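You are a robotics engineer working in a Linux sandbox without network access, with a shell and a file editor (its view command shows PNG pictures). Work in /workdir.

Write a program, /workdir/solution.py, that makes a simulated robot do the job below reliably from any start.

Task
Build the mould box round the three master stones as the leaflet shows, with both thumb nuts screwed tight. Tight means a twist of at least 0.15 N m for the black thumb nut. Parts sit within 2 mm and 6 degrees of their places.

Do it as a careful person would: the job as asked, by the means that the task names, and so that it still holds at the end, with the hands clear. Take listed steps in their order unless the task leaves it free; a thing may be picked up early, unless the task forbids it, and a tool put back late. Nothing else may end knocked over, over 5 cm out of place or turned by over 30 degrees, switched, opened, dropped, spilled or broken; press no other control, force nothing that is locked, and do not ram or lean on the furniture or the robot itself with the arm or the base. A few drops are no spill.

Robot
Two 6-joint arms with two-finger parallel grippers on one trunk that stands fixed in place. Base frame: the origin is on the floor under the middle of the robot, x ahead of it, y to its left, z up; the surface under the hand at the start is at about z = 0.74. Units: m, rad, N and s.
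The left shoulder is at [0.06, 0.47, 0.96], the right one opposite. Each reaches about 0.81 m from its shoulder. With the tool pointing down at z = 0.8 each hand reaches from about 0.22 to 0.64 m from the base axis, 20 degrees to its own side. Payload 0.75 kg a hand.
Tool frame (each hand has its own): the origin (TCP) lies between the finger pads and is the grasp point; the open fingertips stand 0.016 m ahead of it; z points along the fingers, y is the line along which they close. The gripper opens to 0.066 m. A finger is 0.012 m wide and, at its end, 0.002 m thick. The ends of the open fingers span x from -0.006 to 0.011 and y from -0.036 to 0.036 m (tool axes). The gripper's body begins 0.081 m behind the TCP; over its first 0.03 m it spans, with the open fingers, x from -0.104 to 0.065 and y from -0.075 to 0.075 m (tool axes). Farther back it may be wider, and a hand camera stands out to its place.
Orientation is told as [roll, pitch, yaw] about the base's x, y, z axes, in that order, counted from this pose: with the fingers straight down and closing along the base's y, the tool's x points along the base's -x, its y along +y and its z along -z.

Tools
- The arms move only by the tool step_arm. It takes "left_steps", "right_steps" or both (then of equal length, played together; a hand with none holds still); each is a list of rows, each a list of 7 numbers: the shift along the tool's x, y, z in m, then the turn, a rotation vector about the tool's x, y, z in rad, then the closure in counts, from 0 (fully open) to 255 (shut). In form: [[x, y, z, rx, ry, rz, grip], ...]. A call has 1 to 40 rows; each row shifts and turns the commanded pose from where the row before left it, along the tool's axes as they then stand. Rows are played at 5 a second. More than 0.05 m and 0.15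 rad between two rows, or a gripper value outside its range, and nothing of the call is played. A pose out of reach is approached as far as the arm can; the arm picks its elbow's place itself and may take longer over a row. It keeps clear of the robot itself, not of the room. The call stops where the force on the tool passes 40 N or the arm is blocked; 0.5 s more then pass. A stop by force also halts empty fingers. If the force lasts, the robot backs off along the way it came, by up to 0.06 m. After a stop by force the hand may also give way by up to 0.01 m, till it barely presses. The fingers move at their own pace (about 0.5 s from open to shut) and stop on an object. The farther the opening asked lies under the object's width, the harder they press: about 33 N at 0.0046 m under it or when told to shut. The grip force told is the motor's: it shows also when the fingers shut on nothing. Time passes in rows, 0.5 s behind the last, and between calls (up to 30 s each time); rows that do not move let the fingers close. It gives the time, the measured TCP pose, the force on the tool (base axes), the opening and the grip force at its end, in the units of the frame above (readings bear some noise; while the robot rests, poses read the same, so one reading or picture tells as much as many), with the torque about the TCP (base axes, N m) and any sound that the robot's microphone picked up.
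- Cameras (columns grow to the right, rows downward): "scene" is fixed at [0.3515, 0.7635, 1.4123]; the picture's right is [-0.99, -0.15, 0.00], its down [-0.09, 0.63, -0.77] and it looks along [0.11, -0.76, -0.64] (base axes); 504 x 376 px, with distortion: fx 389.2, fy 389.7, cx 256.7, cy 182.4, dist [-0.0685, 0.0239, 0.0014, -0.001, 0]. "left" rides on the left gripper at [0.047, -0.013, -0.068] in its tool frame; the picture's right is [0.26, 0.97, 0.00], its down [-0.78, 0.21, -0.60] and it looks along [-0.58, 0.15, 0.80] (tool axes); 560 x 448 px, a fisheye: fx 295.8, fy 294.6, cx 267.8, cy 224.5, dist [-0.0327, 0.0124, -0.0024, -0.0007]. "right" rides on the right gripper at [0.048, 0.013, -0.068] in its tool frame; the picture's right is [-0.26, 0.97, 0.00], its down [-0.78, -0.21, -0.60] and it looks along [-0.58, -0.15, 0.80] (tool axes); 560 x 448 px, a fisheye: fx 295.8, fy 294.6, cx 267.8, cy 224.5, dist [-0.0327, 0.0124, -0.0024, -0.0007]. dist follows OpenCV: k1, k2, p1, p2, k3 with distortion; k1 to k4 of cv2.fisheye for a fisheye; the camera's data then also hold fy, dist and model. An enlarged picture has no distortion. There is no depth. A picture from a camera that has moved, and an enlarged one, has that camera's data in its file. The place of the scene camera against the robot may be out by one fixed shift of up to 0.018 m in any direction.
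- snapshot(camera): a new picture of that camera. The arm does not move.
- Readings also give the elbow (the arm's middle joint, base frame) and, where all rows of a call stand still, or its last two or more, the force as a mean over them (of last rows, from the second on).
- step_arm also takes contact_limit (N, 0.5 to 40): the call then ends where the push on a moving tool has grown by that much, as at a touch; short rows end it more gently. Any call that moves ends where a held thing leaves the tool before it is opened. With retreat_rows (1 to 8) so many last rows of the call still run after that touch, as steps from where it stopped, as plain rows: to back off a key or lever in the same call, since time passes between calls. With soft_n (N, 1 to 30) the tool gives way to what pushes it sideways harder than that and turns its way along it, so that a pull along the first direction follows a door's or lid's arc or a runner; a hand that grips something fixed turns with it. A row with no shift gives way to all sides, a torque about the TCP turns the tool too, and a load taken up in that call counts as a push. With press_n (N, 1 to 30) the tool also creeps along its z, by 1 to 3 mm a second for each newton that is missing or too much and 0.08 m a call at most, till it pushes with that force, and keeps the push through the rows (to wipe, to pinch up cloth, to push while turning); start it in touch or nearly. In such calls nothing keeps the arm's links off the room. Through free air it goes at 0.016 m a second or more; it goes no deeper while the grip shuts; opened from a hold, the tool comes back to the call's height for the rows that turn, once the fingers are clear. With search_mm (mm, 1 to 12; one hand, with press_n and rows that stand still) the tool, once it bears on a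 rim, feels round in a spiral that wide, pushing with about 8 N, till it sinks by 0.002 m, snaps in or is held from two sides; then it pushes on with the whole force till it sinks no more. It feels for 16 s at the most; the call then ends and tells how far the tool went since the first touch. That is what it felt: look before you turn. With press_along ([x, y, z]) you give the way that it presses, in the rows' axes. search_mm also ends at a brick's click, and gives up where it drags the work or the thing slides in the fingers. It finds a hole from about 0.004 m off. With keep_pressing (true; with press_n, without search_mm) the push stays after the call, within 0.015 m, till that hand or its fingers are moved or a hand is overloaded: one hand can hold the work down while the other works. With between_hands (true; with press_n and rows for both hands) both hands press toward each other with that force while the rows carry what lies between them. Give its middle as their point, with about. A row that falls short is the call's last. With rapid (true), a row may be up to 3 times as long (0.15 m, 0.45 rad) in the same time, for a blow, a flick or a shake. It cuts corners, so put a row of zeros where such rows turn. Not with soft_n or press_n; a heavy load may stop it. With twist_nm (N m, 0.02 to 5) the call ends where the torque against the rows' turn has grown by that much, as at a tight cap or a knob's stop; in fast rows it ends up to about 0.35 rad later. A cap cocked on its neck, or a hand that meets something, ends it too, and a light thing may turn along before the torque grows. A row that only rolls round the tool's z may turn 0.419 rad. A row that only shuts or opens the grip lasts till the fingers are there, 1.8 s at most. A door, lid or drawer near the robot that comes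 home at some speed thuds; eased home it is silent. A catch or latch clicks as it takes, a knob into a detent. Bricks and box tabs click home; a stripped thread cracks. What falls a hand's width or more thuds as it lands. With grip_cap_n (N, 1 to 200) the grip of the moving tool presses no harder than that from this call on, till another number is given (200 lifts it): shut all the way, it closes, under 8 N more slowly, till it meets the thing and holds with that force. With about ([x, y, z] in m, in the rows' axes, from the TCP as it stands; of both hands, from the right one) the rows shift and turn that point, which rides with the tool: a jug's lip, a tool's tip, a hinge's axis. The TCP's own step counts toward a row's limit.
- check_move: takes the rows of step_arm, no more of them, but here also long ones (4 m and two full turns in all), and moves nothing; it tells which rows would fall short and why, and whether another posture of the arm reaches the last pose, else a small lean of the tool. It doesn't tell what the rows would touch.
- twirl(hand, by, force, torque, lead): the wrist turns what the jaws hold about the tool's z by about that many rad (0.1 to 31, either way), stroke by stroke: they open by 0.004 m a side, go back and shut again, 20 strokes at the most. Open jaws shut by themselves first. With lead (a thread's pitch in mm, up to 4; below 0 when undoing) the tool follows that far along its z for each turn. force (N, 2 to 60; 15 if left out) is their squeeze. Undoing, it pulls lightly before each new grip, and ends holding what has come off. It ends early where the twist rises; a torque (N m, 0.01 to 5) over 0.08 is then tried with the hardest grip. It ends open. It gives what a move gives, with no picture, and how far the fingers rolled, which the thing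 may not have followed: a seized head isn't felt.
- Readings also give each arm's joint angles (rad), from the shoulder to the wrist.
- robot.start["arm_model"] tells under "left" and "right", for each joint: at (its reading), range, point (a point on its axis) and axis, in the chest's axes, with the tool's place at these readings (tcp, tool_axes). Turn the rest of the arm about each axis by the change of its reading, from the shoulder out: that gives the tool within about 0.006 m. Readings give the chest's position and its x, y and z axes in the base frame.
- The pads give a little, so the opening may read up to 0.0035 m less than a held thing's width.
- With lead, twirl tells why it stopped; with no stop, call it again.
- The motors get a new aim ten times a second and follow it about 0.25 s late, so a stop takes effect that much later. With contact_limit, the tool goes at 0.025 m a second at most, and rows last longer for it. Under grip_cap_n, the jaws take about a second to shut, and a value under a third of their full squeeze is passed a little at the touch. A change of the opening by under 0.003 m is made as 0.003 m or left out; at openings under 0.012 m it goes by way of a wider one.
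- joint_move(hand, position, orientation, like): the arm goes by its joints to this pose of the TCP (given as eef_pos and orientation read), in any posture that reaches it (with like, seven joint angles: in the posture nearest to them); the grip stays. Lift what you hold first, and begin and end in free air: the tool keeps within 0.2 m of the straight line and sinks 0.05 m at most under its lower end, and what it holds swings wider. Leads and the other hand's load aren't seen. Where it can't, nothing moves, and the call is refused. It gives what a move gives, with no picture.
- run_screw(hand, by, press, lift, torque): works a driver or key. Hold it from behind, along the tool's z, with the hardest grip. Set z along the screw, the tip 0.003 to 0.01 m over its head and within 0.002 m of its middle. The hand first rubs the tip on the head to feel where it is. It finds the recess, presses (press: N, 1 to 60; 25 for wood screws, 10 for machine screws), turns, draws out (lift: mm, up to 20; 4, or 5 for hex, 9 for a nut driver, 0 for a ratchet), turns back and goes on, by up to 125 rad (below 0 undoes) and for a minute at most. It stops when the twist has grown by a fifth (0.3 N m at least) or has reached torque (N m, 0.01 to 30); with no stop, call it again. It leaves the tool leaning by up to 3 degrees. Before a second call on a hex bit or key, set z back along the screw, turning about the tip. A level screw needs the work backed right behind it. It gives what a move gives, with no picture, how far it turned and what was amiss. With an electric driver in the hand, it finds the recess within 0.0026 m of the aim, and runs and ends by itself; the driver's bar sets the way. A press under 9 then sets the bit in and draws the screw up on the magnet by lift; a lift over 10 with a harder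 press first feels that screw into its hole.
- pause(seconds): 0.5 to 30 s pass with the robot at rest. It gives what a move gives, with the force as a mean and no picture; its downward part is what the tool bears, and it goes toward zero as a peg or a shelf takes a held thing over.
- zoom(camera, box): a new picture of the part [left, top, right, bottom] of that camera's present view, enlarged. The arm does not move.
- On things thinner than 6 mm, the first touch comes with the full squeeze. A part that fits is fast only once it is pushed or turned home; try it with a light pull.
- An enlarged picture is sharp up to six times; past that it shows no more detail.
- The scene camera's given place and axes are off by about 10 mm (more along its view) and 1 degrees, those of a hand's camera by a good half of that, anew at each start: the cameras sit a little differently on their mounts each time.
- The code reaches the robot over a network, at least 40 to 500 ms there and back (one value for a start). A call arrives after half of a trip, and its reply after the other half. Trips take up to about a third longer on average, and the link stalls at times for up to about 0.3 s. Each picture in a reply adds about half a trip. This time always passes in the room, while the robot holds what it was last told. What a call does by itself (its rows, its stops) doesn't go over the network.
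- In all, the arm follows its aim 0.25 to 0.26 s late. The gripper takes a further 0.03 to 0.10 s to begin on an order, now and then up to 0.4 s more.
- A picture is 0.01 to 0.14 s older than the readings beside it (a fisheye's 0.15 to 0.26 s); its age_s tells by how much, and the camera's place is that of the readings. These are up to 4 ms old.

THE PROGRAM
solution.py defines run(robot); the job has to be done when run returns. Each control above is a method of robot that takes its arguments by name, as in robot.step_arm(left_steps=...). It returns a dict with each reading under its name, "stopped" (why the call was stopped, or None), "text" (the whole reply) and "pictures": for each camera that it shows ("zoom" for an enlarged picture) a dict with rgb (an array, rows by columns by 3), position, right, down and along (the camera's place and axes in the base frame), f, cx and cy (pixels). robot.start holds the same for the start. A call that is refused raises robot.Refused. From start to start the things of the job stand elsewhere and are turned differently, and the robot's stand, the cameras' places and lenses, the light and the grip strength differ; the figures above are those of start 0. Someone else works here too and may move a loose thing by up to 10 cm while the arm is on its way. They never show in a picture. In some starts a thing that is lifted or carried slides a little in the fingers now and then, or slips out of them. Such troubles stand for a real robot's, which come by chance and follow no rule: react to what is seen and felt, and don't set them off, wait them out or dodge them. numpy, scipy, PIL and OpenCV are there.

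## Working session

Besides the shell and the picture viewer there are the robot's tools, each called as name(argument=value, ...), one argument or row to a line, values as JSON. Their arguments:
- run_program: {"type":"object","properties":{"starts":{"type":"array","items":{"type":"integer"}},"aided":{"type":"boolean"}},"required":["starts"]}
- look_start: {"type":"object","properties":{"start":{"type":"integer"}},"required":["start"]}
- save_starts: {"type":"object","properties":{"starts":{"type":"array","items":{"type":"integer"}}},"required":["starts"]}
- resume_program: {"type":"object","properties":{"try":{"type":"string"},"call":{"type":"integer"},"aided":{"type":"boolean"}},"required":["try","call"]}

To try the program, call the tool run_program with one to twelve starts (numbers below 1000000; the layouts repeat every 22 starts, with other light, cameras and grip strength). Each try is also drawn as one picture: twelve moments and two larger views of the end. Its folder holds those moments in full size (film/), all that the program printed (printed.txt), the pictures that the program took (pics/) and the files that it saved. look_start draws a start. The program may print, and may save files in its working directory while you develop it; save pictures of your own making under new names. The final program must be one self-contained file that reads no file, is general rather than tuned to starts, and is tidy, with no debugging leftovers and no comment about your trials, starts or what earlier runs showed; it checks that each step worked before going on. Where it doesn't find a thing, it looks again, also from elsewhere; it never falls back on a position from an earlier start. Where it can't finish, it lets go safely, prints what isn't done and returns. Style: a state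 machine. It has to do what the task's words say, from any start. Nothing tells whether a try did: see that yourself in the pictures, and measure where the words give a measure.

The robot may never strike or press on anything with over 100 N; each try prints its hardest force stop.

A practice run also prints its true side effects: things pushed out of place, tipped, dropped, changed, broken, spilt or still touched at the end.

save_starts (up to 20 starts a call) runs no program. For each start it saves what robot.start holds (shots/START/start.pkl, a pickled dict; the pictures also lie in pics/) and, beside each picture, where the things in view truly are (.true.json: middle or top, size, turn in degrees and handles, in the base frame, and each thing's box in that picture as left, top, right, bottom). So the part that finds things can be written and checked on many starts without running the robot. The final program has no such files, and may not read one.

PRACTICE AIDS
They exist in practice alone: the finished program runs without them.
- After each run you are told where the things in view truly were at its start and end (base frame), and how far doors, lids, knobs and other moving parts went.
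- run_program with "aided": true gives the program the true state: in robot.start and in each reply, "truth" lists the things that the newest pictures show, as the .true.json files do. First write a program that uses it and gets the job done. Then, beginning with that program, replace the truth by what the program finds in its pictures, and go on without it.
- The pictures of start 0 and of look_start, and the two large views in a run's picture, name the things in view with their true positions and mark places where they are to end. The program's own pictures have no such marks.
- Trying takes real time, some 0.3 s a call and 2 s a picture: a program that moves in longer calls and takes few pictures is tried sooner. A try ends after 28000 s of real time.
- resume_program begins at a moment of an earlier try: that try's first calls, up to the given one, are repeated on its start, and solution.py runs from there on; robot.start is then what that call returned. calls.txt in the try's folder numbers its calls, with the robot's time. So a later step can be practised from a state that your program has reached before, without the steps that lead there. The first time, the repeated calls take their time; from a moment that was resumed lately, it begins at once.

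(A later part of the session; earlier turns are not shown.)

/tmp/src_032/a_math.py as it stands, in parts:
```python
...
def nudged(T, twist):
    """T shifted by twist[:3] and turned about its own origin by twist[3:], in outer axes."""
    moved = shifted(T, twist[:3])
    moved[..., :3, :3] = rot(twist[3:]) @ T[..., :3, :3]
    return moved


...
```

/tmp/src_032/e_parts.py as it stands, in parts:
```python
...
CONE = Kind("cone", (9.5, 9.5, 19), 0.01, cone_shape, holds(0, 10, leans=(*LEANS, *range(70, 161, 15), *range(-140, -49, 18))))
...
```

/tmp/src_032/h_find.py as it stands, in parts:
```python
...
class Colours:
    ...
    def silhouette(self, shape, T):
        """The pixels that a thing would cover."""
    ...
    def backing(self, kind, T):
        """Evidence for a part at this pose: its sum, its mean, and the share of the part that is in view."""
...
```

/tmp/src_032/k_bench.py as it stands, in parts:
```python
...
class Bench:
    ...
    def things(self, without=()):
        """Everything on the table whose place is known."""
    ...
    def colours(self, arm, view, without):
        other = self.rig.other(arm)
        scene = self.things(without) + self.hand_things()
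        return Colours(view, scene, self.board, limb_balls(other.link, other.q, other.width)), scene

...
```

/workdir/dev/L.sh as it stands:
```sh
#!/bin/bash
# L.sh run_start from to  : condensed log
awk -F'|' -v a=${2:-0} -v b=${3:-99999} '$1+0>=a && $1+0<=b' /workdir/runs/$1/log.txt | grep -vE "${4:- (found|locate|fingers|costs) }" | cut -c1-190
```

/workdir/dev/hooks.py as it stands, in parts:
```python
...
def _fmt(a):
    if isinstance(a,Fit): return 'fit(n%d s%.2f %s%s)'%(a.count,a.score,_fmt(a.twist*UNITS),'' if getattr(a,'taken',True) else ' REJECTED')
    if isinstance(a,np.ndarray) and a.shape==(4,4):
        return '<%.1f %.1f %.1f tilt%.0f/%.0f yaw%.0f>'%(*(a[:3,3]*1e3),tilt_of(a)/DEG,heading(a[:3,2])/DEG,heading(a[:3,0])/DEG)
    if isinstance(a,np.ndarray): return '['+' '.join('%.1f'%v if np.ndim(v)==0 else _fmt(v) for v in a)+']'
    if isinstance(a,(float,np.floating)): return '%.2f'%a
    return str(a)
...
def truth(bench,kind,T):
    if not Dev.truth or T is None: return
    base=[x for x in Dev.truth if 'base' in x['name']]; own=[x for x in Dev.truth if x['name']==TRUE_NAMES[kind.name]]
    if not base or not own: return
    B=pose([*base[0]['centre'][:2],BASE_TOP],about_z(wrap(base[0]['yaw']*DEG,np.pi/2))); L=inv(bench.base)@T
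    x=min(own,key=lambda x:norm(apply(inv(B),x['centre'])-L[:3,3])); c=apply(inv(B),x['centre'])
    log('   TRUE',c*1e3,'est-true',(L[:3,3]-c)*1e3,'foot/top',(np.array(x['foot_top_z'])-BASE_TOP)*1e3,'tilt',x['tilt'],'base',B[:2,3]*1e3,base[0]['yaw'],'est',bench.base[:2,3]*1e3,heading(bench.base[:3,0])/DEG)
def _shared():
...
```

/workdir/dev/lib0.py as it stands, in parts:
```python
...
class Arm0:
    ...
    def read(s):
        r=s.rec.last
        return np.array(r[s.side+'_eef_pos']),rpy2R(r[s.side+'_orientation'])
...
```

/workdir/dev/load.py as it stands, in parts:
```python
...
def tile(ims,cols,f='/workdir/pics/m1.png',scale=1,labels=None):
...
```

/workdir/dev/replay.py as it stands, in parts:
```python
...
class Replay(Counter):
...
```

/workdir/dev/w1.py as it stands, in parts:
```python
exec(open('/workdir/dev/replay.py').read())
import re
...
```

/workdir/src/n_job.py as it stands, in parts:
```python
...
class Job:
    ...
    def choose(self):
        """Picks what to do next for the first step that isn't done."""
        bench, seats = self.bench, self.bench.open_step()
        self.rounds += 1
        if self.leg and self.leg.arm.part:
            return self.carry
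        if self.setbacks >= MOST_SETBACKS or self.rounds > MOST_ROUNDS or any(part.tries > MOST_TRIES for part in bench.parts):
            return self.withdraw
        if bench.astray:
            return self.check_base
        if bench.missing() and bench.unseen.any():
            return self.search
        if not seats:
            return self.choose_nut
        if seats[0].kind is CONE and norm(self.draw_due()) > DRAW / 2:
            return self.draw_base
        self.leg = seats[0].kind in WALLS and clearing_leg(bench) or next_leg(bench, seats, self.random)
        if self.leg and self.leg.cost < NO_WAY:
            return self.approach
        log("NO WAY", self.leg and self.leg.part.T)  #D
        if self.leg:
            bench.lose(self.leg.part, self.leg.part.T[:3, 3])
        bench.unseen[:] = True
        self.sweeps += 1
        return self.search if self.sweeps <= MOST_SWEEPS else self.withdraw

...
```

View /workdir/pics/m1.png

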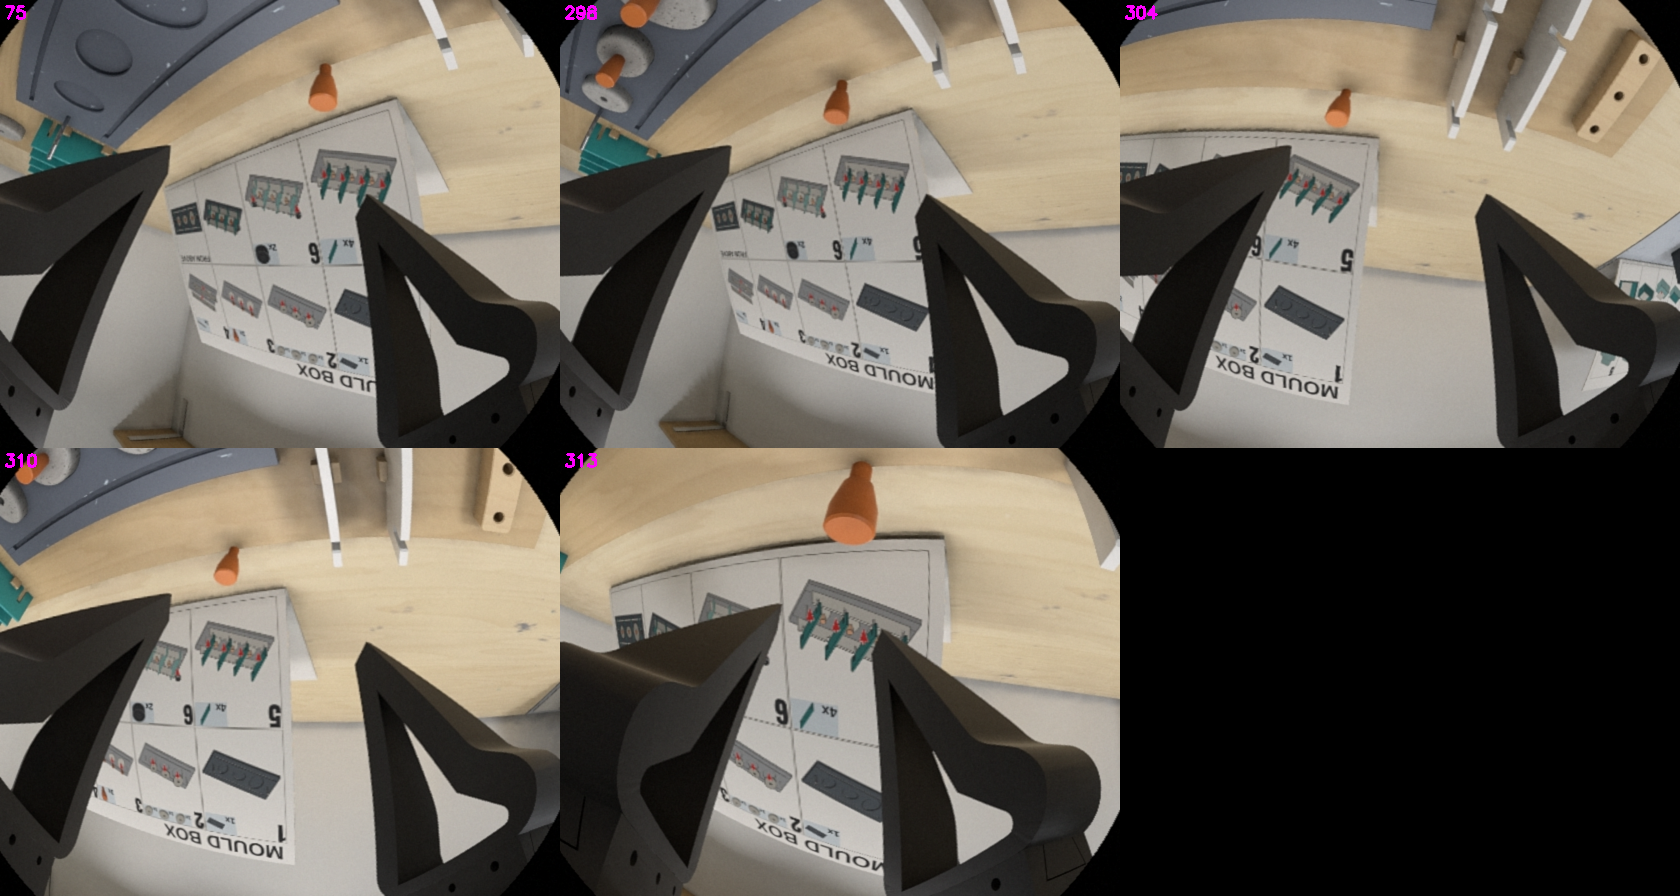

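```bash
cd /workdir; cat > /tmp/v61.py <<'E'
exec(open('/workdir/dev/replay.py').read())
R=Replay('032_start61')
_gp=guess_poses
def guess_poses(*a):
    g=_gp(*a)
    for x in sorted(g,key=lambda x:-x[0]): print('   guess %.0f'%x[0],_fmt(x[3]),x[4])
    return g
_fe=fit_edges
def fit_edges(view,things,*a,**k):
    f=_fe(view,things,*a,**k)
    if things[0].shape is CONE.shape and len(things)==1: print('      fit',_fmt(things[0].T),_fmt(f), COL[0].backing(CONE,nudged(things[0].T,f.twist)) if COL else '')
    return f
COL=[];ims=[]
_fp=find_parts
def find_parts(colours,*a):
    COL[:]=[colours]
    im=np.clip(colours.view.rgb,0,255).astype(np.uint8).copy(); im[colours.hidden]//=2
    r=_fp(colours,*a)
    for k,T,s in r:
        cs,_=cv2.findContours(colours.silhouette(k.shape,T),cv2.RETR_LIST,cv2.CHAIN_APPROX_NONE); cv2.drawContours(im,cs,-1,(0,255,0),1)
    ims.append(im)
    return r
for c,st in ((295,'search'),(301,'search'),(307,'search'),(310,'approach')):
    job=R.job(c,st); print('=====',c, _fmt(job.bench.board))
    try: getattr(job,st)()
    except Exception as e: print('EXC',repr(e))
tile(ims,2)
E
python /tmp/v61.py
```

```text
===== 295 <568.6 11.1 764.0 tilt0/0 yaw0>
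298|0 locate fit(n337 s0.72 [-0.2 -0.4 0.0 -0.0 -0.0 0.1]) [539.5 26.7 4.4]
   guess 412 <702.9 121.3 759.0 tilt0/0 yaw0> False
   guess 353 <706.0 119.0 756.7 tilt79/-40 yaw-40> False
   guess 338 <706.7 117.4 753.3 tilt95/-39 yaw-150> True
   guess 263 <716.6 103.4 752.3 tilt79/120 yaw120> False
   guess 263 <720.1 100.7 749.0 tilt88/122 yaw40> True
   guess 249 <719.4 105.8 752.0 tilt79/140 yaw140> False
   guess 248 <724.1 102.2 747.9 tilt81/143 yaw80> True
   guess 235 <728.0 110.5 747.7 tilt79/180 yaw180> False
      fit <702.9 121.3 759.0 tilt0/0 yaw0> fit(n23 s0.90 [0.2 -0.4 0.3 0.0 -0.0 -0.0]) (403.5245361328125, np.float64(0.9770569882150424), np.float64(0.5528781793842035))
      fit <706.0 119.0 756.7 tilt79/-40 yaw-40> fit(n33 s0.66 [-0.3 -0.9 0.3 0.0 0.0 -5.1]) (401.46875, np.float64(0.9604515550239234), np.float64(0.5854341736694678))
      fit <706.7 117.4 753.3 tilt95/-39 yaw-150> fit(n33 s0.68 [0.0 -0.1 0.1 -1.4 -1.2 -5.0]) (393.37554931640625, np.float64(0.9547950226126365), np.float64(0.6776315789473685))
298|0 found cone <706.7 117.3 753.4 tilt93/-44 yaw-148> 1.15
===== 301 <568.6 11.1 764.0 tilt0/0 yaw0>
304|0 locate fit(n121 s0.75 [0.1 0.1 -0.0 0.0 -0.0 -0.1]) [539.4 26.8 4.0]
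   guess 339 <702.9 125.7 759.0 tilt0/0 yaw0> False
   guess 305 <710.2 123.9 751.4 tilt96/-18 yaw-117> True
   guess 288 <707.8 123.9 756.7 tilt79/-20 yaw-20> False
   guess 231 <709.8 126.6 756.7 tilt79/0 yaw0> False
   guess 226 <726.4 122.8 747.7 tilt79/180 yaw180> False
   guess 223 <721.8 120.0 753.4 tilt79/160 yaw160> False
   guess 219 <725.7 119.0 748.8 tilt86/162 yaw84> True
   guess 212 <711.3 124.8 751.4 tilt96/0 yaw180> True
      fit <702.9 125.7 759.0 tilt0/0 yaw0> fit(n20 s0.91 [0.2 0.2 0.1 0.0 0.0 0.0]) (339.6772155761719, np.float64(0.9649920897050337), np.float64(0.5596184419713831))
      fit <710.2 123.9 751.4 tilt96/-18 yaw-117> fit(n32 s0.60 [-0.3 -0.1 -0.0 0.6 2.1 1.3]) (328.4665222167969, np.float64(0.9660780065199908), np.float64(0.6082289803220036))
      fit <707.8 123.9 756.7 tilt79/-20 yaw-20> fit(n29 s0.52 [0.8 -0.5 0.3 0.0 0.0 0.7]) (307.12200927734375, np.float64(0.9363475892601943), np.float64(0.49101796407185627))
304|0 found cone <709.9 123.9 751.4 tilt98/-17 yaw-119> 0.74
===== 307 <568.6 11.1 764.0 tilt0/0 yaw0>
310|0 locate fit(n258 s0.73 [0.2 -0.4 -0.1 -0.0 -0.0 -0.0]) [539.5 26.7 3.8]
   guess 402 <696.1 128.4 768.0 tilt0/0 yaw0> False
   guess 327 <707.5 119.7 753.1 tilt92/-40 yaw110> True
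   guess 326 <706.5 121.1 756.7 tilt79/-40 yaw-40> False
   guess 277 <706.7 122.0 756.7 tilt79/-20 yaw-20> False
   guess 268 <717.4 112.2 754.0 tilt79/140 yaw140> False
   guess 265 <723.5 109.0 748.4 tilt84/146 yaw63> True
   guess 260 <725.4 112.3 749.4 tilt90/162 yaw72> True
   guess 255 <719.3 115.5 754.0 tilt79/160 yaw160> False
   guess 255 <710.0 119.8 751.4 tilt96/-18 yaw-117> True
      fit <696.1 128.4 768.0 tilt0/0 yaw0> fit(n31 s0.85 [0.4 -0.5 0.1 -0.0 0.0 0.0]) (400.49853515625, np.float64(0.9490486615077014), np.float64(0.6142649199417758))
      fit <707.5 119.7 753.1 tilt92/-40 yaw110> fit(n32 s0.62 [0.3 0.3 0.1 0.5 0.6 4.5]) (385.1749572753906, np.float64(0.9726640335237137), np.float64(0.6875))
      fit <706.5 121.1 756.7 tilt79/-40 yaw-40> fit(n33 s0.48 [0.3 -0.4 0.2 0.0 0.0 4.6]) (378.87701416015625, np.float64(0.9689949211257193), np.float64(0.6015384615384616))
310|0 found cone <696.5 127.9 768.1 tilt0/49 yaw0> 1.04
===== 310 <568.6 11.1 764.0 tilt0/0 yaw0>
310|0 leg left cone <696.5 127.9 768.1 tilt0/49 yaw-30> to cone of the small stone <-6.6 0.0 21.7 tilt135/0 yaw180> 5.79
313|0 locate fit(n11 s0.40 [2.0 -0.2 0.0 -0.0 -0.1 0.2] REJECTED) [539.5 26.7 3.8]
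   guess 1269 <702.2 125.6 759.0 tilt0/0 yaw0> False
   guess 1028 <710.0 122.5 751.4 tilt96/-18 yaw-117> True
   guess 1026 <708.7 123.3 756.7 tilt79/-20 yaw-20> False
   guess 845 <707.8 120.8 756.7 tilt79/-40 yaw-40> False
   guess 835 <724.2 111.8 747.7 tilt79/140 yaw140> False
   guess 777 <727.4 124.8 747.7 tilt79/-160 yaw-160> False
   guess 770 <709.9 121.1 751.4 tilt96/-40 yaw126> True
      fit <702.2 125.6 759.0 tilt0/0 yaw0> fit(n34 s0.73 [0.1 -0.3 0.6 0.2 -0.1 -0.2]) (1267.57666015625, np.float64(0.981096486189048), np.float64(0.4973056197074673))
      fit <710.0 122.5 751.4 tilt96/-18 yaw-117> fit(n53 s0.51 [-1.3 0.2 -0.3 2.3 6.3 -4.7]) (1208.5609130859375, np.float64(0.9801791671418796), np.float64(0.6973981900452488))
      fit <708.7 123.3 756.7 tilt79/-20 yaw-20> fit(n60 s0.47 [-0.5 -2.2 0.1 0.0 0.0 -9.3]) (1146.6126708984375, np.float64(0.9733554082329691), np.float64(0.5066666666666667))
313|0 found cone <708.7 122.6 751.1 tilt102/-23 yaw-131> 1.24
      fit <708.7 122.6 751.1 tilt102/-23 yaw-131> fit(n43 s0.55 [-0.3 0.1 0.2 0.2 0.6 -0.1]) (1217.4736328125, np.float64(0.979463904113033), np.float64(0.7046485260770975))
      fit <708.4 122.7 751.3 tilt103/-23 yaw-132> fit(n112 s0.47 [-1.2 0.8 0.2 1.2 3.5 0.3]) (1200.5994873046875, np.float64(0.9314193074512703), np.float64(0.7564553990610329))
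314|0 sight cone [-1.5 0.9 0.4 1.4 4.2 0.1] 0.51
```

View /workdir/pics/m1.png

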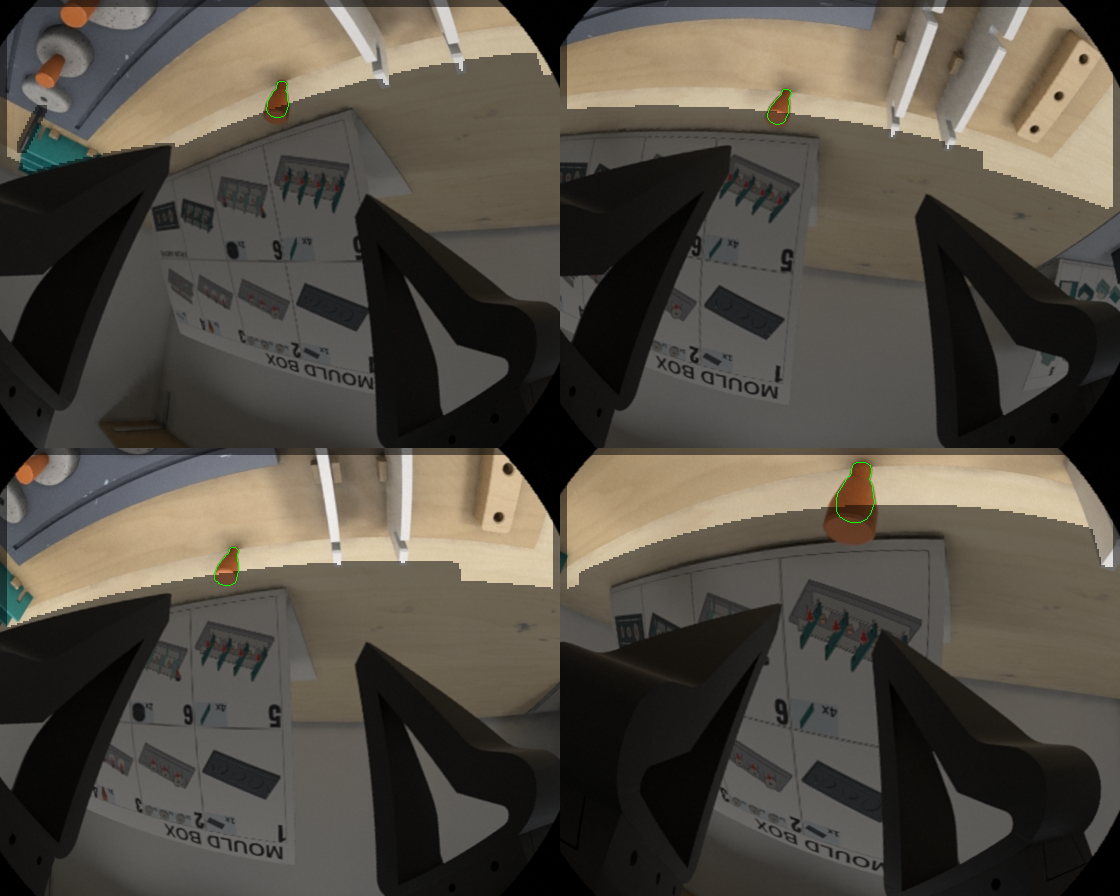

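```bash
cd /workdir; nproc; free -g | head -2; ls dev; ls runs | tail -30; cat src/m_skills.py
```

```text
2
               total        used        free      shared  buff/cache   available
Mem:               3           0           2           0           0           3
L.sh
N.sh
S.py
W.py
b1.py
ba.py
bias.py
build.py
c1.py
cq.py
cq2.py
cq3.py
cq4.py
cq5.py
d1.py
drift.py
e1.py
e2.py
e3.py
e4.py
e5.py
e6.py
e7.py
e8.py
f1.py
f2.py
fake.py
g0.py
g1.pkl
g1.py
g2.pkl
g2.py
g3.pkl
g3.py
g4.py
g5.pkl
g5.py
h1.pkl
h1.py
h2.py
h3.py
hooks.py
k1.py
kin.py
lay.py
lay2.py
lib0.py
load.py
m1.py
n1.py
nr.py
nut_t.py
ov.py
p1.py
p2.py
p3.py
p4.py
pl0.py
pl1.py
q1.py
r1.py
rec.py
rej.py
replay.py
rp.py
s1.pkl
s1.py
s2.py
s3.py
s4.py
sh.py
sub.py
t0.py
tr.py
v1.py
v2.py
v3.py
w1.py
x1.py
x1a.py
x1b.py
x2.py
x2a.py
x3.py
x3a.py
x3b.py
x4.py
029_start16
029_start17
029_start18
029_start5
029_start7
030_start23
030_start25
030_start27
030_start28
030_start30
030_start34
030_start36
030_start37
030_start38
030_start39
030_start40
030_start41
031_start39
032_start44
032_start46
032_start48
032_start50
032_start51
032_start53
032_start54
032_start55
032_start57
032_start60
032_start61
032_start62

# ---------------------------------------------------------------- the moves that the job is made of

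HAND_BOX = (120, 40, 420, 340)
HARD_GRIP, NUT_GRIP = 200, 20
KEPT_GRIP, SLID_GRIP = spread(0.4, 0.5), spread((3, 0.6, 3), (1.2, 6, 1.2))
HELD_WALL = spread((4, 0.5, 3), (0.6, 3, 0.2))


def squared(grip):
    """A part's pose in the tool's frame, once the pads have centred it and turned it to face them."""
    axis = np.cross(grip[:3, 1], Y)
    turn = pose(FINGERTIP, rot(unit(axis) * np.arcsin(min(norm(axis), 1)))) @ pose(-FINGERTIP)
    grip = turn @ grip
    return shifted(grip, -grip[1, 3] * Y)


def tipped(kind, goal, end, height, inward, rise, sway=0.0, swing=0.0):
    """A part near its place: one end of its foot is up, inward and aside; the other is `rise` higher and `swing` aside."""
    length, pivot = 2 * kind.half[0], np.array([end * kind.half[0], 0, -kind.half[2]])
    R = about_z(swing * MM / length) @ about_y(end * rise * MM / length)
    return goal @ pose(pivot + np.array([-end * inward, sway, height]) * MM, R) @ pose(-pivot)


def grips(arm, kind):
    """Whether the fingers stand as far apart as a part of this kind is wide."""
    return -min(5 * MM, 0.6 * kind.width) < arm.width - kind.width < 4 * MM


class Hands:
    """Travelling, looking, taking hold and letting go."""

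    def __init__(self, rig, bench):
        self.rig, self.bench = rig, bench
        self.witness = None

    def travel(self, arm, tool):
        """Takes the tool to a pose through free air."""
        self.rig.sync(arm)
        goal = arm.joints_for(tool)
        path = None if np.isnan(goal).any() else free_path(arm, goal, self.bench.things(), self.rig.other(arm))
        if path is None:
            raise Setback(f"the {arm.side} arm finds no free way")
        arm.parked, self.witness = False, None
        self.rig.follow(arm, path)

    def lift(self, arm, height):
        """Raises the hand that far, or as far as the arm reaches."""
        for share in (1, 0.7, 0.4):
            if arm.link.bend(arm.joints_for(raised(arm.tool, share * height))) > 0.2:
                return self.rig.line(arm, raised(arm.tool, share * height))

    def park(self, arm):
        if not arm.parked:
            self.travel(arm, natural(arm, [0.28, 0.42 * arm.sign, 1.0]))
            arm.parked = True

    def visit(self, arm, tool):
        """Gets the other arm out of the way and travels."""
        self.park(self.rig.other(arm))
        self.travel(arm, tool)

    def look(self, arm, point, distance, lean=0.0, turn=0.0):
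        """A picture of a point with the fingers open, or None if the arm can't get a view of it."""
        tool = vantage(arm, point, distance, self.bench.things(), lean * DEG, turn * DEG)
        if tool is None:
            return None
        arm.opening = FULL_OPENING
        self.visit(arm, tool)
        if arm.finger_fits < 2:
            self.rig.align_fingers(arm)
        return self.rig.picture(arm)

    def post_witness(self, arm, goal):
        """Has the other hand's camera watch a wall from the side, since the hand that holds it sees it edge on."""
        other, T = self.rig.other(arm), arm.tool @ arm.grip
        limbs = np.vstack([limb_balls(arm.link, q, arm.width) for q in (arm.q, arm.joints_for(goal @ inv(arm.grip)))])
        tool = side_view(other, arm.part.kind, nudged(goal, between(goal, T) / 2), self.bench.things(), limbs[~np.isnan(limbs[:, 0])])
        log("witness", tool)  #D
        if tool is not None:
            other.opening = FULL_OPENING
            self.travel(other, tool)
            self.witness = other

    def located_view(self, arm):
        """A picture by a hand's camera, with the calibration corrected by it."""
        view = self.rig.picture(arm)
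        self.bench.locate(arm, view)
        if self.bench.astray:
            raise Setback("the base is not where it was")
        return view

    def close_up(self, arm, view, T, kind):
        """An enlarged picture round a part that shows in a view."""
        pixels = view.project(apply(T, kind.shape.corners))
        half = np.clip(0.7 * np.ptp(pixels, axis=0).max() + 15, 70, 150)
        middle = np.clip((pixels.min(0) + pixels.max(0)) / 2, half, np.array([view.width, view.height]) - half)
        return self.rig.picture(arm, np.r_[middle - half, middle + half])

    def sight(self, arm, part, view, cov):
        """Measures where a part lies that is not held; tells whether it showed."""
        views = [view] if part.kind in WALLS else [view, self.close_up(arm, view, part.T, part.kind)]
        hiders = self.bench.things([part]) + self.bench.hand_things()
        T, score = refine(views, part, hiders, part.T[:3, 3], turned(cov, part.T[:3, :3]))
        log("sight", part.kind.name, between(part.T, T) * UNITS, score)  #D
        if score > 0.27:
            part.T = T
        truth(self.bench, part.kind, part.T)  #D
        return score > 0.27

    def check_hold(self, arm, kind):
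        if not grips(arm, kind):
            raise Setback(f"the {kind.name} is not in the fingers")

    def close_in(self, arm, *tools):
        """Takes the open fingers through poses to where they are to shut."""
        self.rig.line(arm, *tools)
        for within in (1.5, 2, 2.5, 3):
            if norm(between(arm.tool, tools[-1])[:3]) < within * MM:
                break
            self.rig.line(arm, tools[-1])
        log("close in", between(tools[-1], arm.tool) * UNITS)  #D

    def take_hold(self, arm, part, T):
        """Shuts the fingers on a part at T."""
        self.rig.set_fingers(arm, 0, grip_cap_n=HARD_GRIP)
        log("width", arm.width * 1e3)  #D
        arm.part, arm.grip = part, squared(inv(arm.tool) @ T)
        part.T = part.seat = None
        part.tries += 1
        self.check_hold(arm, part.kind)

    def gauge(self, arm, margin=0.035):
        """Measures where the base is and how the part sits in the fingers: as it did, or slid, if that fits better."""
        self.check_hold(arm, arm.part.kind)
        view = self.located_view(arm)
        if arm.part.kind not in WALLS:
            views = [view, self.rig.picture(arm, HAND_BOX)]
            kept, slid = self.fit_grip(arm, views, arm.grip, KEPT_GRIP), self.fit_grip(arm, views, squared(arm.grip), SLID_GRIP)
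            grip, score = slid if slid[1] > kept[1] + margin else kept
        elif self.witness:
            grip, score = self.fit_grip(arm, [self.located_view(self.witness)], squared(arm.grip), turned(HELD_WALL, arm.grip[:3, :3]))
        else:
            return
        log("gauge", between(arm.grip, grip) * UNITS, score)  #D
        if score > 0.25:
            arm.grip = grip
        truth(self.bench, arm.part.kind, arm.tool @ arm.grip)  #D

    def fit_grip(self, arm, views, grip, cov):
        """The held part's pose in the tool's frame as the views show it, and how well it fits."""
        tool = arm.tool
        hiders = self.bench.things() + [thing for thing in self.bench.hand_things() if thing.shape is not arm.part.shape]
        T, score = refine(views, Thing(arm.part.shape, tool @ grip), hiders, apply(tool, FINGERTIP), turned(cov, tool[:3, :3]))
        return inv(tool) @ T, score

    def settle(self, arm, goal, within):
        """Brings the held part to a pose, in as many short moves as the joints' friction makes necessary."""
        for _ in range(4):
            self.rig.line(arm, goal @ inv(arm.grip))
            aside, low, high = misfit(arm.part.kind, arm.tool @ arm.grip, goal)
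            log("settle", np.array([aside, low, high]) * 1e3)  #D
            if aside < within and low > -1.2 * MM and high < 2.5 * MM:
                break

    def press(self, arm, poses, depth=4 * MM):
        """Takes the held part through poses while the shoulder alone aims that much lower."""
        path = arm.joints_for(np.array(poses) @ inv(arm.grip))
        path[1:, 1] += depth / norm((arm.tool[:3, 3] - arm.link.shoulder)[:2])
        self.rig.follow(arm, path, free=False)

    def height(self, arm, goal):
        """How far the held part's foot is above its place, at its highest."""
        return misfit(arm.part.kind, arm.tool @ arm.grip, goal)[2]

    def heel_in(self, arm, goal, sway):
        """Sets one end of the held part into its hollow, slides it to the hollow's end and lowers the other."""
        kind, held_at = arm.part.kind, inv(arm.grip)
        inward, beyond = (5, 2.5) if kind in WALLS else (3, 1)
        lead = apply(held_at, FINGERTIP if kind in WALLS else arm.nominal_mount[:3, 3])[0]
        end = min((1, -1), key=lambda end: arm.link.strain(arm.joints_for(tipped(kind, goal, end, 5, inward, 7) @ held_at))
                  - 0.5 * end * np.sign(lead))
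        at = partial(tipped, kind, goal, end)
        wag = np.array([0, 0.5, 1, 0.5, 0, -0.5, -1, -0.5, 0] if sway else [0]) * sway
        self.settle(arm, at(7.5, inward, 7), 0.8 * MM)
        self.press(arm, [at(height, inward, 7) for height in (5, 1, 1)], 0)
        log("  dip", np.array(misfit(kind, arm.tool @ arm.grip, goal)) * 1e3)  #D
        if sway:
            self.press(arm, [at(1, inward, 7, aside) for aside in wag], 1 * MM)
            log("  wag", np.array(misfit(kind, arm.tool @ arm.grip, goal)) * 1e3)  #D
        slide = [at(0.5, x, 7) for x in np.linspace(inward, -beyond, 4)[1:]]
        self.press(arm, [*slide, at(0, -beyond, 4.5), *(at(0, -beyond, 3, 0, aside) for aside in wag), goal], 2 * MM)
        log("  heel", np.array(misfit(kind, arm.tool @ arm.grip, goal)) * 1e3)  #D

    def feel_in(self, arm, goal, rim, radii):
        """Presses the held part on a rim, and circles there until it sinks; tells whether it did."""
        T = shifted(goal, (rim - MM) * Z)
        for radius in radii:
            circle = [shifted(T, point) for point in ring(radius * MM, radius * MM, 0, 8)] if radius else []
            self.press(arm, [T, T, *circle, *circle[:1], T])
            log("  feel", radius, np.array(misfit(arm.part.kind, arm.tool @ arm.grip, goal)) * 1e3)  #D
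            if self.height(arm, goal) < rim - 2.5 * MM:
                return True
        return False

    def push_home(self, arm, goal):
        """Takes the held part straight down to its place and presses it there."""
        height = self.height(arm, goal)
        self.press(arm, [shifted(goal, h * Z) for h in np.r_[np.arange(height, 0, -4 * MM), 0, 0]], 3 * MM)
        log("  home", np.array(misfit(arm.part.kind, arm.tool @ arm.grip, goal)) * 1e3)  #D

    def pull(self, arm, shift):
        """Slides what the fingers hold, and then aims beyond by as much as the soft arm has lagged; gives how far it came."""
        start, lag = arm.tool, np.zeros(3)
        for _ in range(2):
            self.rig.line(arm, shifted(start, shift + lag - MM * Z), free=False, pace=3 * MM)
            lag = np.clip(shift - between(start, arm.tool)[:3], -10 * MM, 10 * MM) * [1, 1, 0]
            log("drawn", between(start, arm.tool) * UNITS, arm.width * 1e3)  #D
        return between(start, arm.tool)[:3]

    def wrench(self, arm, tools, stride, limit):
        """Turns the gripped nut through poses, a few at a time, until the twist passes a limit; gives their count and the twists."""
        twists = []
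        for first in range(0, len(tools), stride):
            self.rig.follow(arm, arm.joints_for(tools[first:first + stride]), free=False)
            twists.append(-arm.torque @ arm.tool[:3, 2])
            if twists[-1] > limit:
                break
        log("twists", np.array(twists) * 100, arm.width * 1e3)  #D
        return min(len(twists) * stride, len(tools)), twists

    def set_down(self, arm):
        """Lowers the held part until it meets something, and lets go of it there."""
        part, drop = arm.part, apply(arm.tool @ arm.grip, arm.part.shape.corners)[:, 2].min() - TABLE_Z
        with suppress(Stop):
            self.rig.play(arm, arm.rows(shifted(arm.aim, -drop * Z)), contact_limit=12)
        self.let_go(arm, part.kind.opening)
        self.bench.lose(part, part.T[:3, 3])

    def let_go(self, arm, opening):
        """Opens the fingers and lifts them clear."""
        self.rig.set_fingers(arm, opening)
        part, arm.part = arm.part, None
        if part:
            part.T = arm.tool @ arm.grip
        self.lift(arm, 0.045)
```

```bash
cd /workdir; cat src/a_math.py | head -30; cat src/b_shapes.py; grep -n "UNKNOWN\|FINGER\b" src/*.py | cut -c1-160; cat dev/sub.py
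```

```text
from contextlib import suppress
from functools import cached_property, partial
from itertools import product

import cv2
import numpy as np
from scipy.ndimage import gaussian_filter1d
from scipy.optimize import linear_sum_assignment
from scipy.spatial import ConvexHull
from scipy.spatial.transform import Rotation

# ---------------------------------------------------------------- rigid motions

X, Y, Z = np.eye(3)
MM = 1e-3
DEG = np.pi / 180
TOOL_DOWN = np.diag([-1.0, 1.0, -1.0])


def rot(vector):
    """Rotation matrix of a rotation vector."""
    return cv2.Rodrigues(np.asarray(vector, float).reshape(3, 1))[0]


def rotvec(matrix):
    return Rotation.from_matrix(matrix).as_rotvec()


def about(i, j, angle):
    """Rotations that turn axis i toward axis j, for one angle or an array of them."""

# ---------------------------------------------------------------- what the parts look like

WOOD, TABLE, SLATE, WHITE, TEAL, STONE, ORANGE, BLACK, FINGER, UNKNOWN = range(10)
# Logarithms of brightness, red over green and blue over green, each against those of the board's wood.
LOOKS = np.array([[0, 0, 0], [0.09, -0.046, 0.071], [-0.22, -0.16, 0.30], [0.33, -0.115, 0.205], [-0.22, -0.68, 0.21],
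                  [0.05, -0.115, 0.2], [-0.1, 0.36, -0.27], [-0.8, -0.12, 0.21], [-0.9, -0.085, 0.16], [0, 0, 0]])
SHADE, SHADE_DOUBT = 0.45, 0.4
TRUST = np.array([0.5, 1.0, 1.0])
TABLE_Z = 0.74


def polyline(corners, closed=False, pitch=1.0 * MM):
    """Points along a line through the corners, each with the stretch of line that it stands for."""
    corners = np.asarray(corners, float)
    if closed:
        corners = np.vstack([corners, corners[:1]])
    legs = np.diff(corners, axis=0)
    counts = np.maximum(np.round(np.linalg.norm(legs, axis=1) / pitch).astype(int), 1)
    leg = np.repeat(np.arange(len(legs)), counts)
    share = (np.arange(len(leg)) - np.repeat(np.cumsum(counts) - counts, counts) + 0.5) / counts[leg]
    return corners[leg] + legs[leg] * share[:, None], legs[leg] / counts[leg, None]


def ring(a, b, z, count=48, centre=(0, 0)):
    angles = np.arange(count) * 2 * np.pi / count
    return np.c_[centre[0] + a * np.cos(angles), centre[1] + b * np.sin(angles), np.full(count, z)]


def box_corners(low, high):
    return np.array([[x, y, z] for x in (low[0], high[0]) for y in (low[1], high[1]) for z in (low[2], high[2])], float)


class Solid:
    """A convex piece of one material."""

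    def __init__(self, corners, material, rounded=False):
        faces = np.unique(np.round(ConvexHull(corners).equations, 7), axis=0)
        self.normals, self.levels, self.material = faces[:, :3], -faces[:, 3] - 0.05 * MM, material
        self.corners, self.rounded = corners, rounded
        self.middle, self.half = (corners.max(0) + corners.min(0)) / 2, np.ptp(corners, axis=0) / 2
        self.radius = np.linalg.norm(corners - self.middle, axis=1).max()

    def distance(self, points):
        """Distance of points from the box, or the cylinder, round this piece; negative inside."""
        offset = np.abs(points - self.middle)
        out = offset - self.half
        if self.rounded:
            scale = np.hypot(*(offset[:, :2] / self.half[:2]).T) + 1e-9
            out = np.c_[np.hypot(*offset[:, :2].T) * (1 - 1 / scale), out[:, 2]]
        return np.linalg.norm(np.maximum(out, 0), axis=1) + np.minimum(out.max(1), 0)


class Shape:
    """Convex pieces that hide things, and the edges and round outlines that show in pictures."""

    def __init__(self):
        self.solids, self.clouds = [], []
        self.points, self.tangents, self.marks = np.zeros((3, 0, 3))

    @cached_property
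    def corners(self):
        return np.vstack([solid.corners for solid in self.solids])

    @cached_property
    def filling(self):
        """Points that fill the shape."""
        low, high = self.corners.min(0), self.corners.max(0)
        pitch = max(2.5 * MM, (high - low).max() / 30)
        grid = np.stack(np.meshgrid(*[np.linspace(a, b, int((b - a) / pitch) + 2) for a, b in zip(low, high)]), -1)
        grid = grid.reshape(-1, 3)
        inside = np.any([(grid @ s.normals.T <= s.levels + 0.2 * MM).all(1) for s in self.solids], 0)
        return np.vstack([grid[inside], self.corners[::2]])

    def box(self, low, high, material):
        self.solids.append(Solid(box_corners(low, high), material))

    def line(self, corners, closed=False, hollow=0):
        """An edge; with `hollow`, the rim of a dark hollow on that side (1: left, seen from above)."""
        points, tangents = polyline(corners, closed)
        self.points = np.vstack([self.points, points])
        self.tangents = np.vstack([self.tangents, tangents])
        self.marks = np.vstack([self.marks, hollow * unit(np.cross(Z, tangents))])

    def block(self, low, high, material):
        self.box(low, high, material)
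        corners = box_corners(low, high)
        for i in range(8):
            for bit in (1, 2, 4):
                if not i & bit:
                    self.line(corners[[i, i | bit]])

    def round(self, rings, material, centre=(0, 0), outlined=True):
        """A convex body through rings (half width in x, half width in y, height)."""
        self.solids.append(Solid(np.vstack([ring(*r, 32, centre) for r in rings]), material, True))
        if outlined:
            self.clouds.append(np.vstack([ring(*r, 64, centre) for r in rings]))


class Thing:
    """A shape at a pose."""

    def __init__(self, shape, T):
        self.shape, self.T = shape, T

src/b_shapes.py:4:WOOD, TABLE, SLATE, WHITE, TEAL, STONE, ORANGE, BLACK, FINGER, UNKNOWN = range(10)
src/c_vision.py:156:        seen &= (material != UNKNOWN).all(0) & (np.linalg.norm(step * TRUST, axis=1) > 0.12)
src/e_parts.py:24:        shape.round([(3 * MM, 3 * MM, 0), (3 * MM, 3 * MM, STUD_TOP)], UNKNOWN, (0, sign * STUD_Y), outlined=False)
src/e_parts.py:159:    leaflet.box([0, -0.29, 0], [0.2, 0.32, 0.31], UNKNOWN)
src/e_parts.py:160:    wall.box([-0.8, -0.8, -0.1], [0.6, -0.63, 0.8], UNKNOWN)
src/e_parts.py:167:    shape.box([-0.1, -0.6, 0.5], [0.18, 0.6, 0.842], UNKNOWN)
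src/e_parts.py:182:    shape.solids = [Solid(np.vstack([tip, waist]), FINGER), Solid(np.vstack([waist, neck]), UNKNOWN), Solid(root, UNKNOWN)]
src/h_find.py:54:        hidden = (material >= FINGER) | ~view.shows(pixels)
def sub(f,a,b,n=1):
    p='/workdir/'+f; s=open(p).read(); assert s.count(a)>=1,(f,a); assert n==0 or s.count(a)==n,(f,a,s.count(a)); open(p,'w').write(s.replace(a,b))
def cut(f,a,b,new):
    p='/workdir/'+f; s=open(p).read(); i=s.index(a); j=s.index(b,i) if b else len(s); open(p,'w').write(s[:i]+new+s[j:])
```

```bash
cd /workdir; dev/L.sh 032_start60 255 430 " (found|locate|fingers|costs|settle|==) " | cut -c1-150 | sed -e 's/foot\/top//' -e 's/ est \[.*//' | head -150
```

```text
255|418 gauge [-0.2 0.0 0.1 -0.0 -0.3 0.0] 0.58
255|418    TRUE [1.4 -81.0 34.0] est-true [-0.2 0.5 0.9]  [15.0 54.0] tilt 1 base [536.0 -128.0] -91.00
255|418 INSERT 1 [1.9 16.2 16.2] [0.8 1.5 16.2 0.4 -0.4 -0.1]
258|423   feel 0 [0.3 8.8 8.8]
259|425   home [0.4 -0.3 -0.3]
261|425 gauge [0.1 0.1 -0.8 -0.3 -0.8 0.1] 0.54
261|425    TRUE [0.4 -81.0 18.0] est-true [-0.8 -0.6 1.3]  [-1.0 38.0] tilt 0 base [536.0 -128.0] -91.00
261|425 INSERT 2 [1.0 0.6 0.6] [-0.8 0.4 0.6 0.7 -0.3 0.2]
265|429 sight cone [-1.1 0.4 0.6 -0.2 0.1 -0.0] 0.75
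265|429    TRUE [0.4 -81.0 18.0] est-true [-1.1 -0.6 1.3]  [-1.0 37.0] tilt 0 base [536.0 -128.0] -91.00
265|429 VERIFY cone of the small stone [1.1 0.6 0.6] 0.25
265|429 leg left long wall <541.5 110.0 774.0 tilt0/0 yaw0> to near long wall <-66.6 0.0 22.7 tilt135/0 yaw180> 11.88
270|443 sight long wall [-0.1 -1.1 -0.1 -0.1 -1.0 -0.5] 0.67
270|443    TRUE [2.9 237.1 10.0] est-true [2.1 0.0 -0.1]  [-15.0 35.0] tilt 0 base [536.0 -128.0] -91.00
271|445 close in [-0.3 -0.9 1.1 -0.2 -0.1 0.1]
272|446 width 5.40
277|460 witness <340.1 -138.6 906.0 tilt130/-1 yaw179>
281|468 gauge [2.4 -0.2 -1.5 -0.0 1.3 0.1] 0.72
281|468    TRUE [-55.0 1.0 43.0] est-true [0.3 0.5 -0.3]  [14.0 71.0] tilt 2 base [536.0 -128.0] -91.00
281|468 INSERT 0 [3.0 19.2 26.2] [1.5 1.6 22.7 1.4 -0.6 0.1]
285|475   dip [6.6 4.7 13.5]
286|478   wag [5.4 1.3 7.9]
287|482   heel [2.7 3.5 4.6]
288|484   home [2.8 3.6 5.7]
290|484 gauge [0.3 -0.2 0.4 0.1 0.5 -0.0] 0.75
290|484    TRUE [-52.9 -3.9 25.0] est-true [-0.4 0.3 0.0]  [0.0 50.0] tilt 0 base [536.0 -128.0] -91.00
290|484 INSERT 1 [4.9 4.9 5.1] [2.8 -3.6 5.0 -0.0 -0.2 0.2]
295|492   dip [5.3 4.4 12.7]
296|495   wag [5.3 1.6 8.7]
297|499   heel [1.1 1.6 2.5]
298|501   home [0.7 3.3 3.6]
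300|501 gauge [0.9 -0.1 0.5 0.0 1.0 0.0] 0.75
300|501    TRUE [-55.0 -2.0 23.0] est-true [-0.5 1.0 0.3]  [-4.0 50.0] tilt 1 base [536.0 -128.0] -91.00
300|501 INSERT 2 [1.2 0.9 5.6] [0.7 -0.9 3.3 1.0 0.1 0.2]
305|509   dip [5.5 5.8 14.0]
306|512   wag [5.9 3.6 11.5]
307|516   heel [2.0 2.4 4.0]
308|518   home [3.4 3.3 5.6]
310|518 gauge [1.2 0.1 0.6 -0.0 1.3 -0.0] 0.78
310|518    TRUE [-56.0 1.0 24.0] est-true [-0.0 -1.1 0.2]  [-3.0 51.0] tilt 1 base [538.0 -133.0] -90.00
310|518 INSERT 3 [0.7 2.6 5.9] [0.2 -0.1 4.2 0.7 -0.4 -0.1]
315|526   dip [7.6 8.1 17.0]
316|530   wag [7.4 4.6 12.5]
317|534   heel [4.8 7.0 8.7]
318|536   home [4.5 3.3 5.1]
320|536 gauge [1.4 0.3 0.6 -0.1 1.2 -0.0] 0.76
320|536    TRUE [-56.0 1.0 23.0] est-true [-0.7 -1.3 0.5]  [-4.0 51.0] tilt 1 base [538.0 -139.0] -89.00
320|536 INSERT 4 [1.5 1.6 5.4] [-0.5 -0.4 3.5 0.8 -0.2 -0.4]
325|544   dip [6.2 5.8 14.1]
326|547   wag [5.9 2.8 10.9]
327|551   heel [2.0 3.6 5.5]
328|553   home [3.6 2.4 5.2]
330|553 gauge [1.6 -0.1 0.6 -0.0 1.5 0.0] 0.74
330|553    TRUE [-56.0 -0.0 23.0] est-true [-1.1 -0.4 0.1]  [-5.0 51.0] tilt 1 base [538.0 -142.0] -89.00
330|553 INSERT 5 [2.1 1.0 5.2] [-0.9 -0.4 3.1 0.9 -0.2 -0.5]
335|562   dip [6.2 6.9 15.5]
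336|565   wag [5.5 3.2 10.7]
337|569   heel [2.2 4.8 6.9]
338|571   home [3.7 3.1 5.1]
340|571 gauge [1.7 -0.0 0.6 0.0 1.4 -0.0] 0.76
340|571    TRUE [-56.0 -1.0 23.0] est-true [-1.1 0.0 0.5]  [-4.0 51.0] tilt 1 base [538.0 -146.0] -89.00
340|571 INSERT 6 [2.0 1.4 5.7] [-0.9 -1.0 3.5 0.9 -0.1 -0.4]
343|576   dip [5.9 6.5 14.3]
344|579   wag [6.1 1.6 8.8]
345|584   heel [4.6 3.7 5.0]
346|586   home [5.3 2.9 3.7]
348|586 gauge [1.4 0.1 0.1 -0.0 1.2 -0.0] 0.76
348|586    TRUE [-57.0 -0.0 23.0] est-true [-0.1 -0.1 0.4]  [-5.0 51.0] tilt 1 base [539.0 -149.0] -88.00
348|586 INSERT 7 [2.3 1.4 5.4] [-1.0 -0.2 3.4 0.8 -0.1 -0.6]
353|594   dip [6.8 3.2 11.0]
354|597   wag [5.8 1.3 7.8]
355|601   heel [2.0 6.2 8.0]
356|603   home [4.3 6.9 9.2]
358|603 gauge [0.3 -0.5 0.5 0.2 0.5 0.0] 0.64
358|603    TRUE [-57.0 2.0 29.0] est-true [-0.4 -0.7 -0.2]  [4.0 54.0] tilt 0 base [541.0 -155.0] -88.00
358|603 INSERT 8 [3.1 8.6 9.1] [-1.2 1.2 8.8 -0.1 -0.1 -0.7]
358|603 SETBACK the long wall doesn't go in
363|615 witness <281.3 -158.0 939.4 tilt130/-3 yaw177>
367|622 gauge [0.7 0.1 -0.5 -0.1 0.2 0.1] 0.70
367|622    TRUE [-57.2 -4.0 47.0] est-true [-0.7 0.9 -0.2]  [21.0 73.0] tilt 0 base [541.0 -155.0] -88.00
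367|622 INSERT 0 [3.8 25.6 27.9] [-1.5 -3.2 26.8 -0.5 -0.2 -0.1]
372|630   dip [6.4 3.4 11.3]
373|634   wag [4.1 -0.2 6.2]
374|638   heel [0.9 2.0 2.9]
375|640   home [1.7 2.0 3.3]
377|640 gauge [1.3 0.3 0.1 -0.0 1.4 -0.0] 0.72
377|640    TRUE [-56.1 -1.0 23.0] est-true [0.4 -0.2 -0.3]  [-5.0 50.0] tilt 1 base [542.0 -157.0] -88.00
377|640 INSERT 1 [1.4 0.2 5.3] [0.6 -1.2 2.7 1.1 -0.3 -0.2]
382|648   dip [8.2 7.8 17.3]
383|651   wag [5.1 1.1 7.1]
384|655   heel [7.8 3.3 5.4]
385|657   home [3.3 2.8 5.7]
387|657 gauge [0.5 -0.1 0.6 0.0 0.7 0.0] 0.70
387|657    TRUE [-58.0 2.0 25.0] est-true [0.5 -1.9 -0.4]  [0.0 50.0] tilt 0 base [543.0 -162.0] -87.00
387|657 INSERT 2 [2.2 4.5 4.8] [-1.3 0.0 4.6 0.1 -0.1 -0.4]
392|666   dip [6.1 0.0 7.8]
393|669   wag [5.4 -1.2 5.9]
394|673   heel [1.5 -1.3 0.1]
395|675   home [1.5 -1.8 -1.2]
397|675 gauge [0.3 0.0 -0.7 -0.0 0.0 0.0] 0.71
397|675    TRUE [-55.1 -1.1 20.0] est-true [-0.5 0.5 -0.0]  [-5.0 45.0] tilt 0 base [542.0 -161.0] -87.00
397|675 INSERT 3 [1.1 -0.1 0.0] [0.6 -0.6 -0.0 -0.0 0.3 -0.2]
400|678 sight long wall [-0.0 -0.5 0.2 0.0 -0.1 -0.0] 0.71
400|678    TRUE [-56.1 -1.1 20.0] est-true [-0.1 0.5 0.2]  [-5.0 45.0] tilt 0 base [542.0 -161.0] -87.00
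400|678 VERIFY near long wall [0.5 0.1 0.3] 0.08
400|678 leg right long wall <541.5 64.9 774.0 tilt0/0 yaw0> to far long wall <-92.6 0.0 22.1 tilt130/0 yaw180> 12.18
405|694 sight long wall [1.5 -0.7 -1.0 0.6 -0.7 -0.0] 0.41
405|694    TRUE [12.8 224.6 10.0] est-true [1.3 0.6 -1.0]  [-15.0 35.0] tilt 0 base [542.0 -161.0] -87.00
406|697 close in [-0.4 0.8 1.2 0.3 -0.3 0.2]
407|698 width 5.40
412|715 witness <483.4 -80.1 904.8 tilt130/-30 yaw150>
416|722 gauge [1.9 -0.3 -3.0 0.4 1.2 -0.4] 0.69
416|722    TRUE [55.9 -2.9 45.0] est-true [0.3 0.4 0.3]  [17.0 74.0] tilt 1 base [542.0 -161.0] -87.00
416|722 INSERT 0 [3.3 21.4 29.2] [0.2 -2.5 25.3 -1.6 -0.2 0.1]
418|726   dip [4.9 0.7 7.1]
419|729   wag [4.9 -0.8 6.7]
420|733   heel [0.9 1.0 1.2]
421|735   home [0.3 0.0 1.0]
423|735 gauge [0.7 0.3 0.4 -0.3 -0.0 0.3] 0.72
423|735    TRUE [56.1 0.1 20.0] est-true [-0.1 0.7 -0.1]  [-5.0 46.0] tilt 1 base [542.0 -161.0] -87.00
423|735 INSERT 1 [1.6 -0.4 0.2] [-0.2 0.7 -0.1 0.1 0.7 0.4]
426|739 sight long wall [-0.2 0.5 -0.7 0.1 -0.1 -0.0] 0.72
426|739    TRUE [56.1 0.1 20.0] est-true [-0.1 0.5 -0.7]  [-5.0 45.0] tilt 0 base [542.0 -161.0] -87.00
426|739 VERIFY far long wall [0.6 -0.8 -0.5] 0.12
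426|739 leg right cross wall <602.6 -345.8 771.5 tilt0/0 yaw0> to cross wall 1 <-25.1 0.0 22.4 tilt160/0 yaw180> 4.17
```

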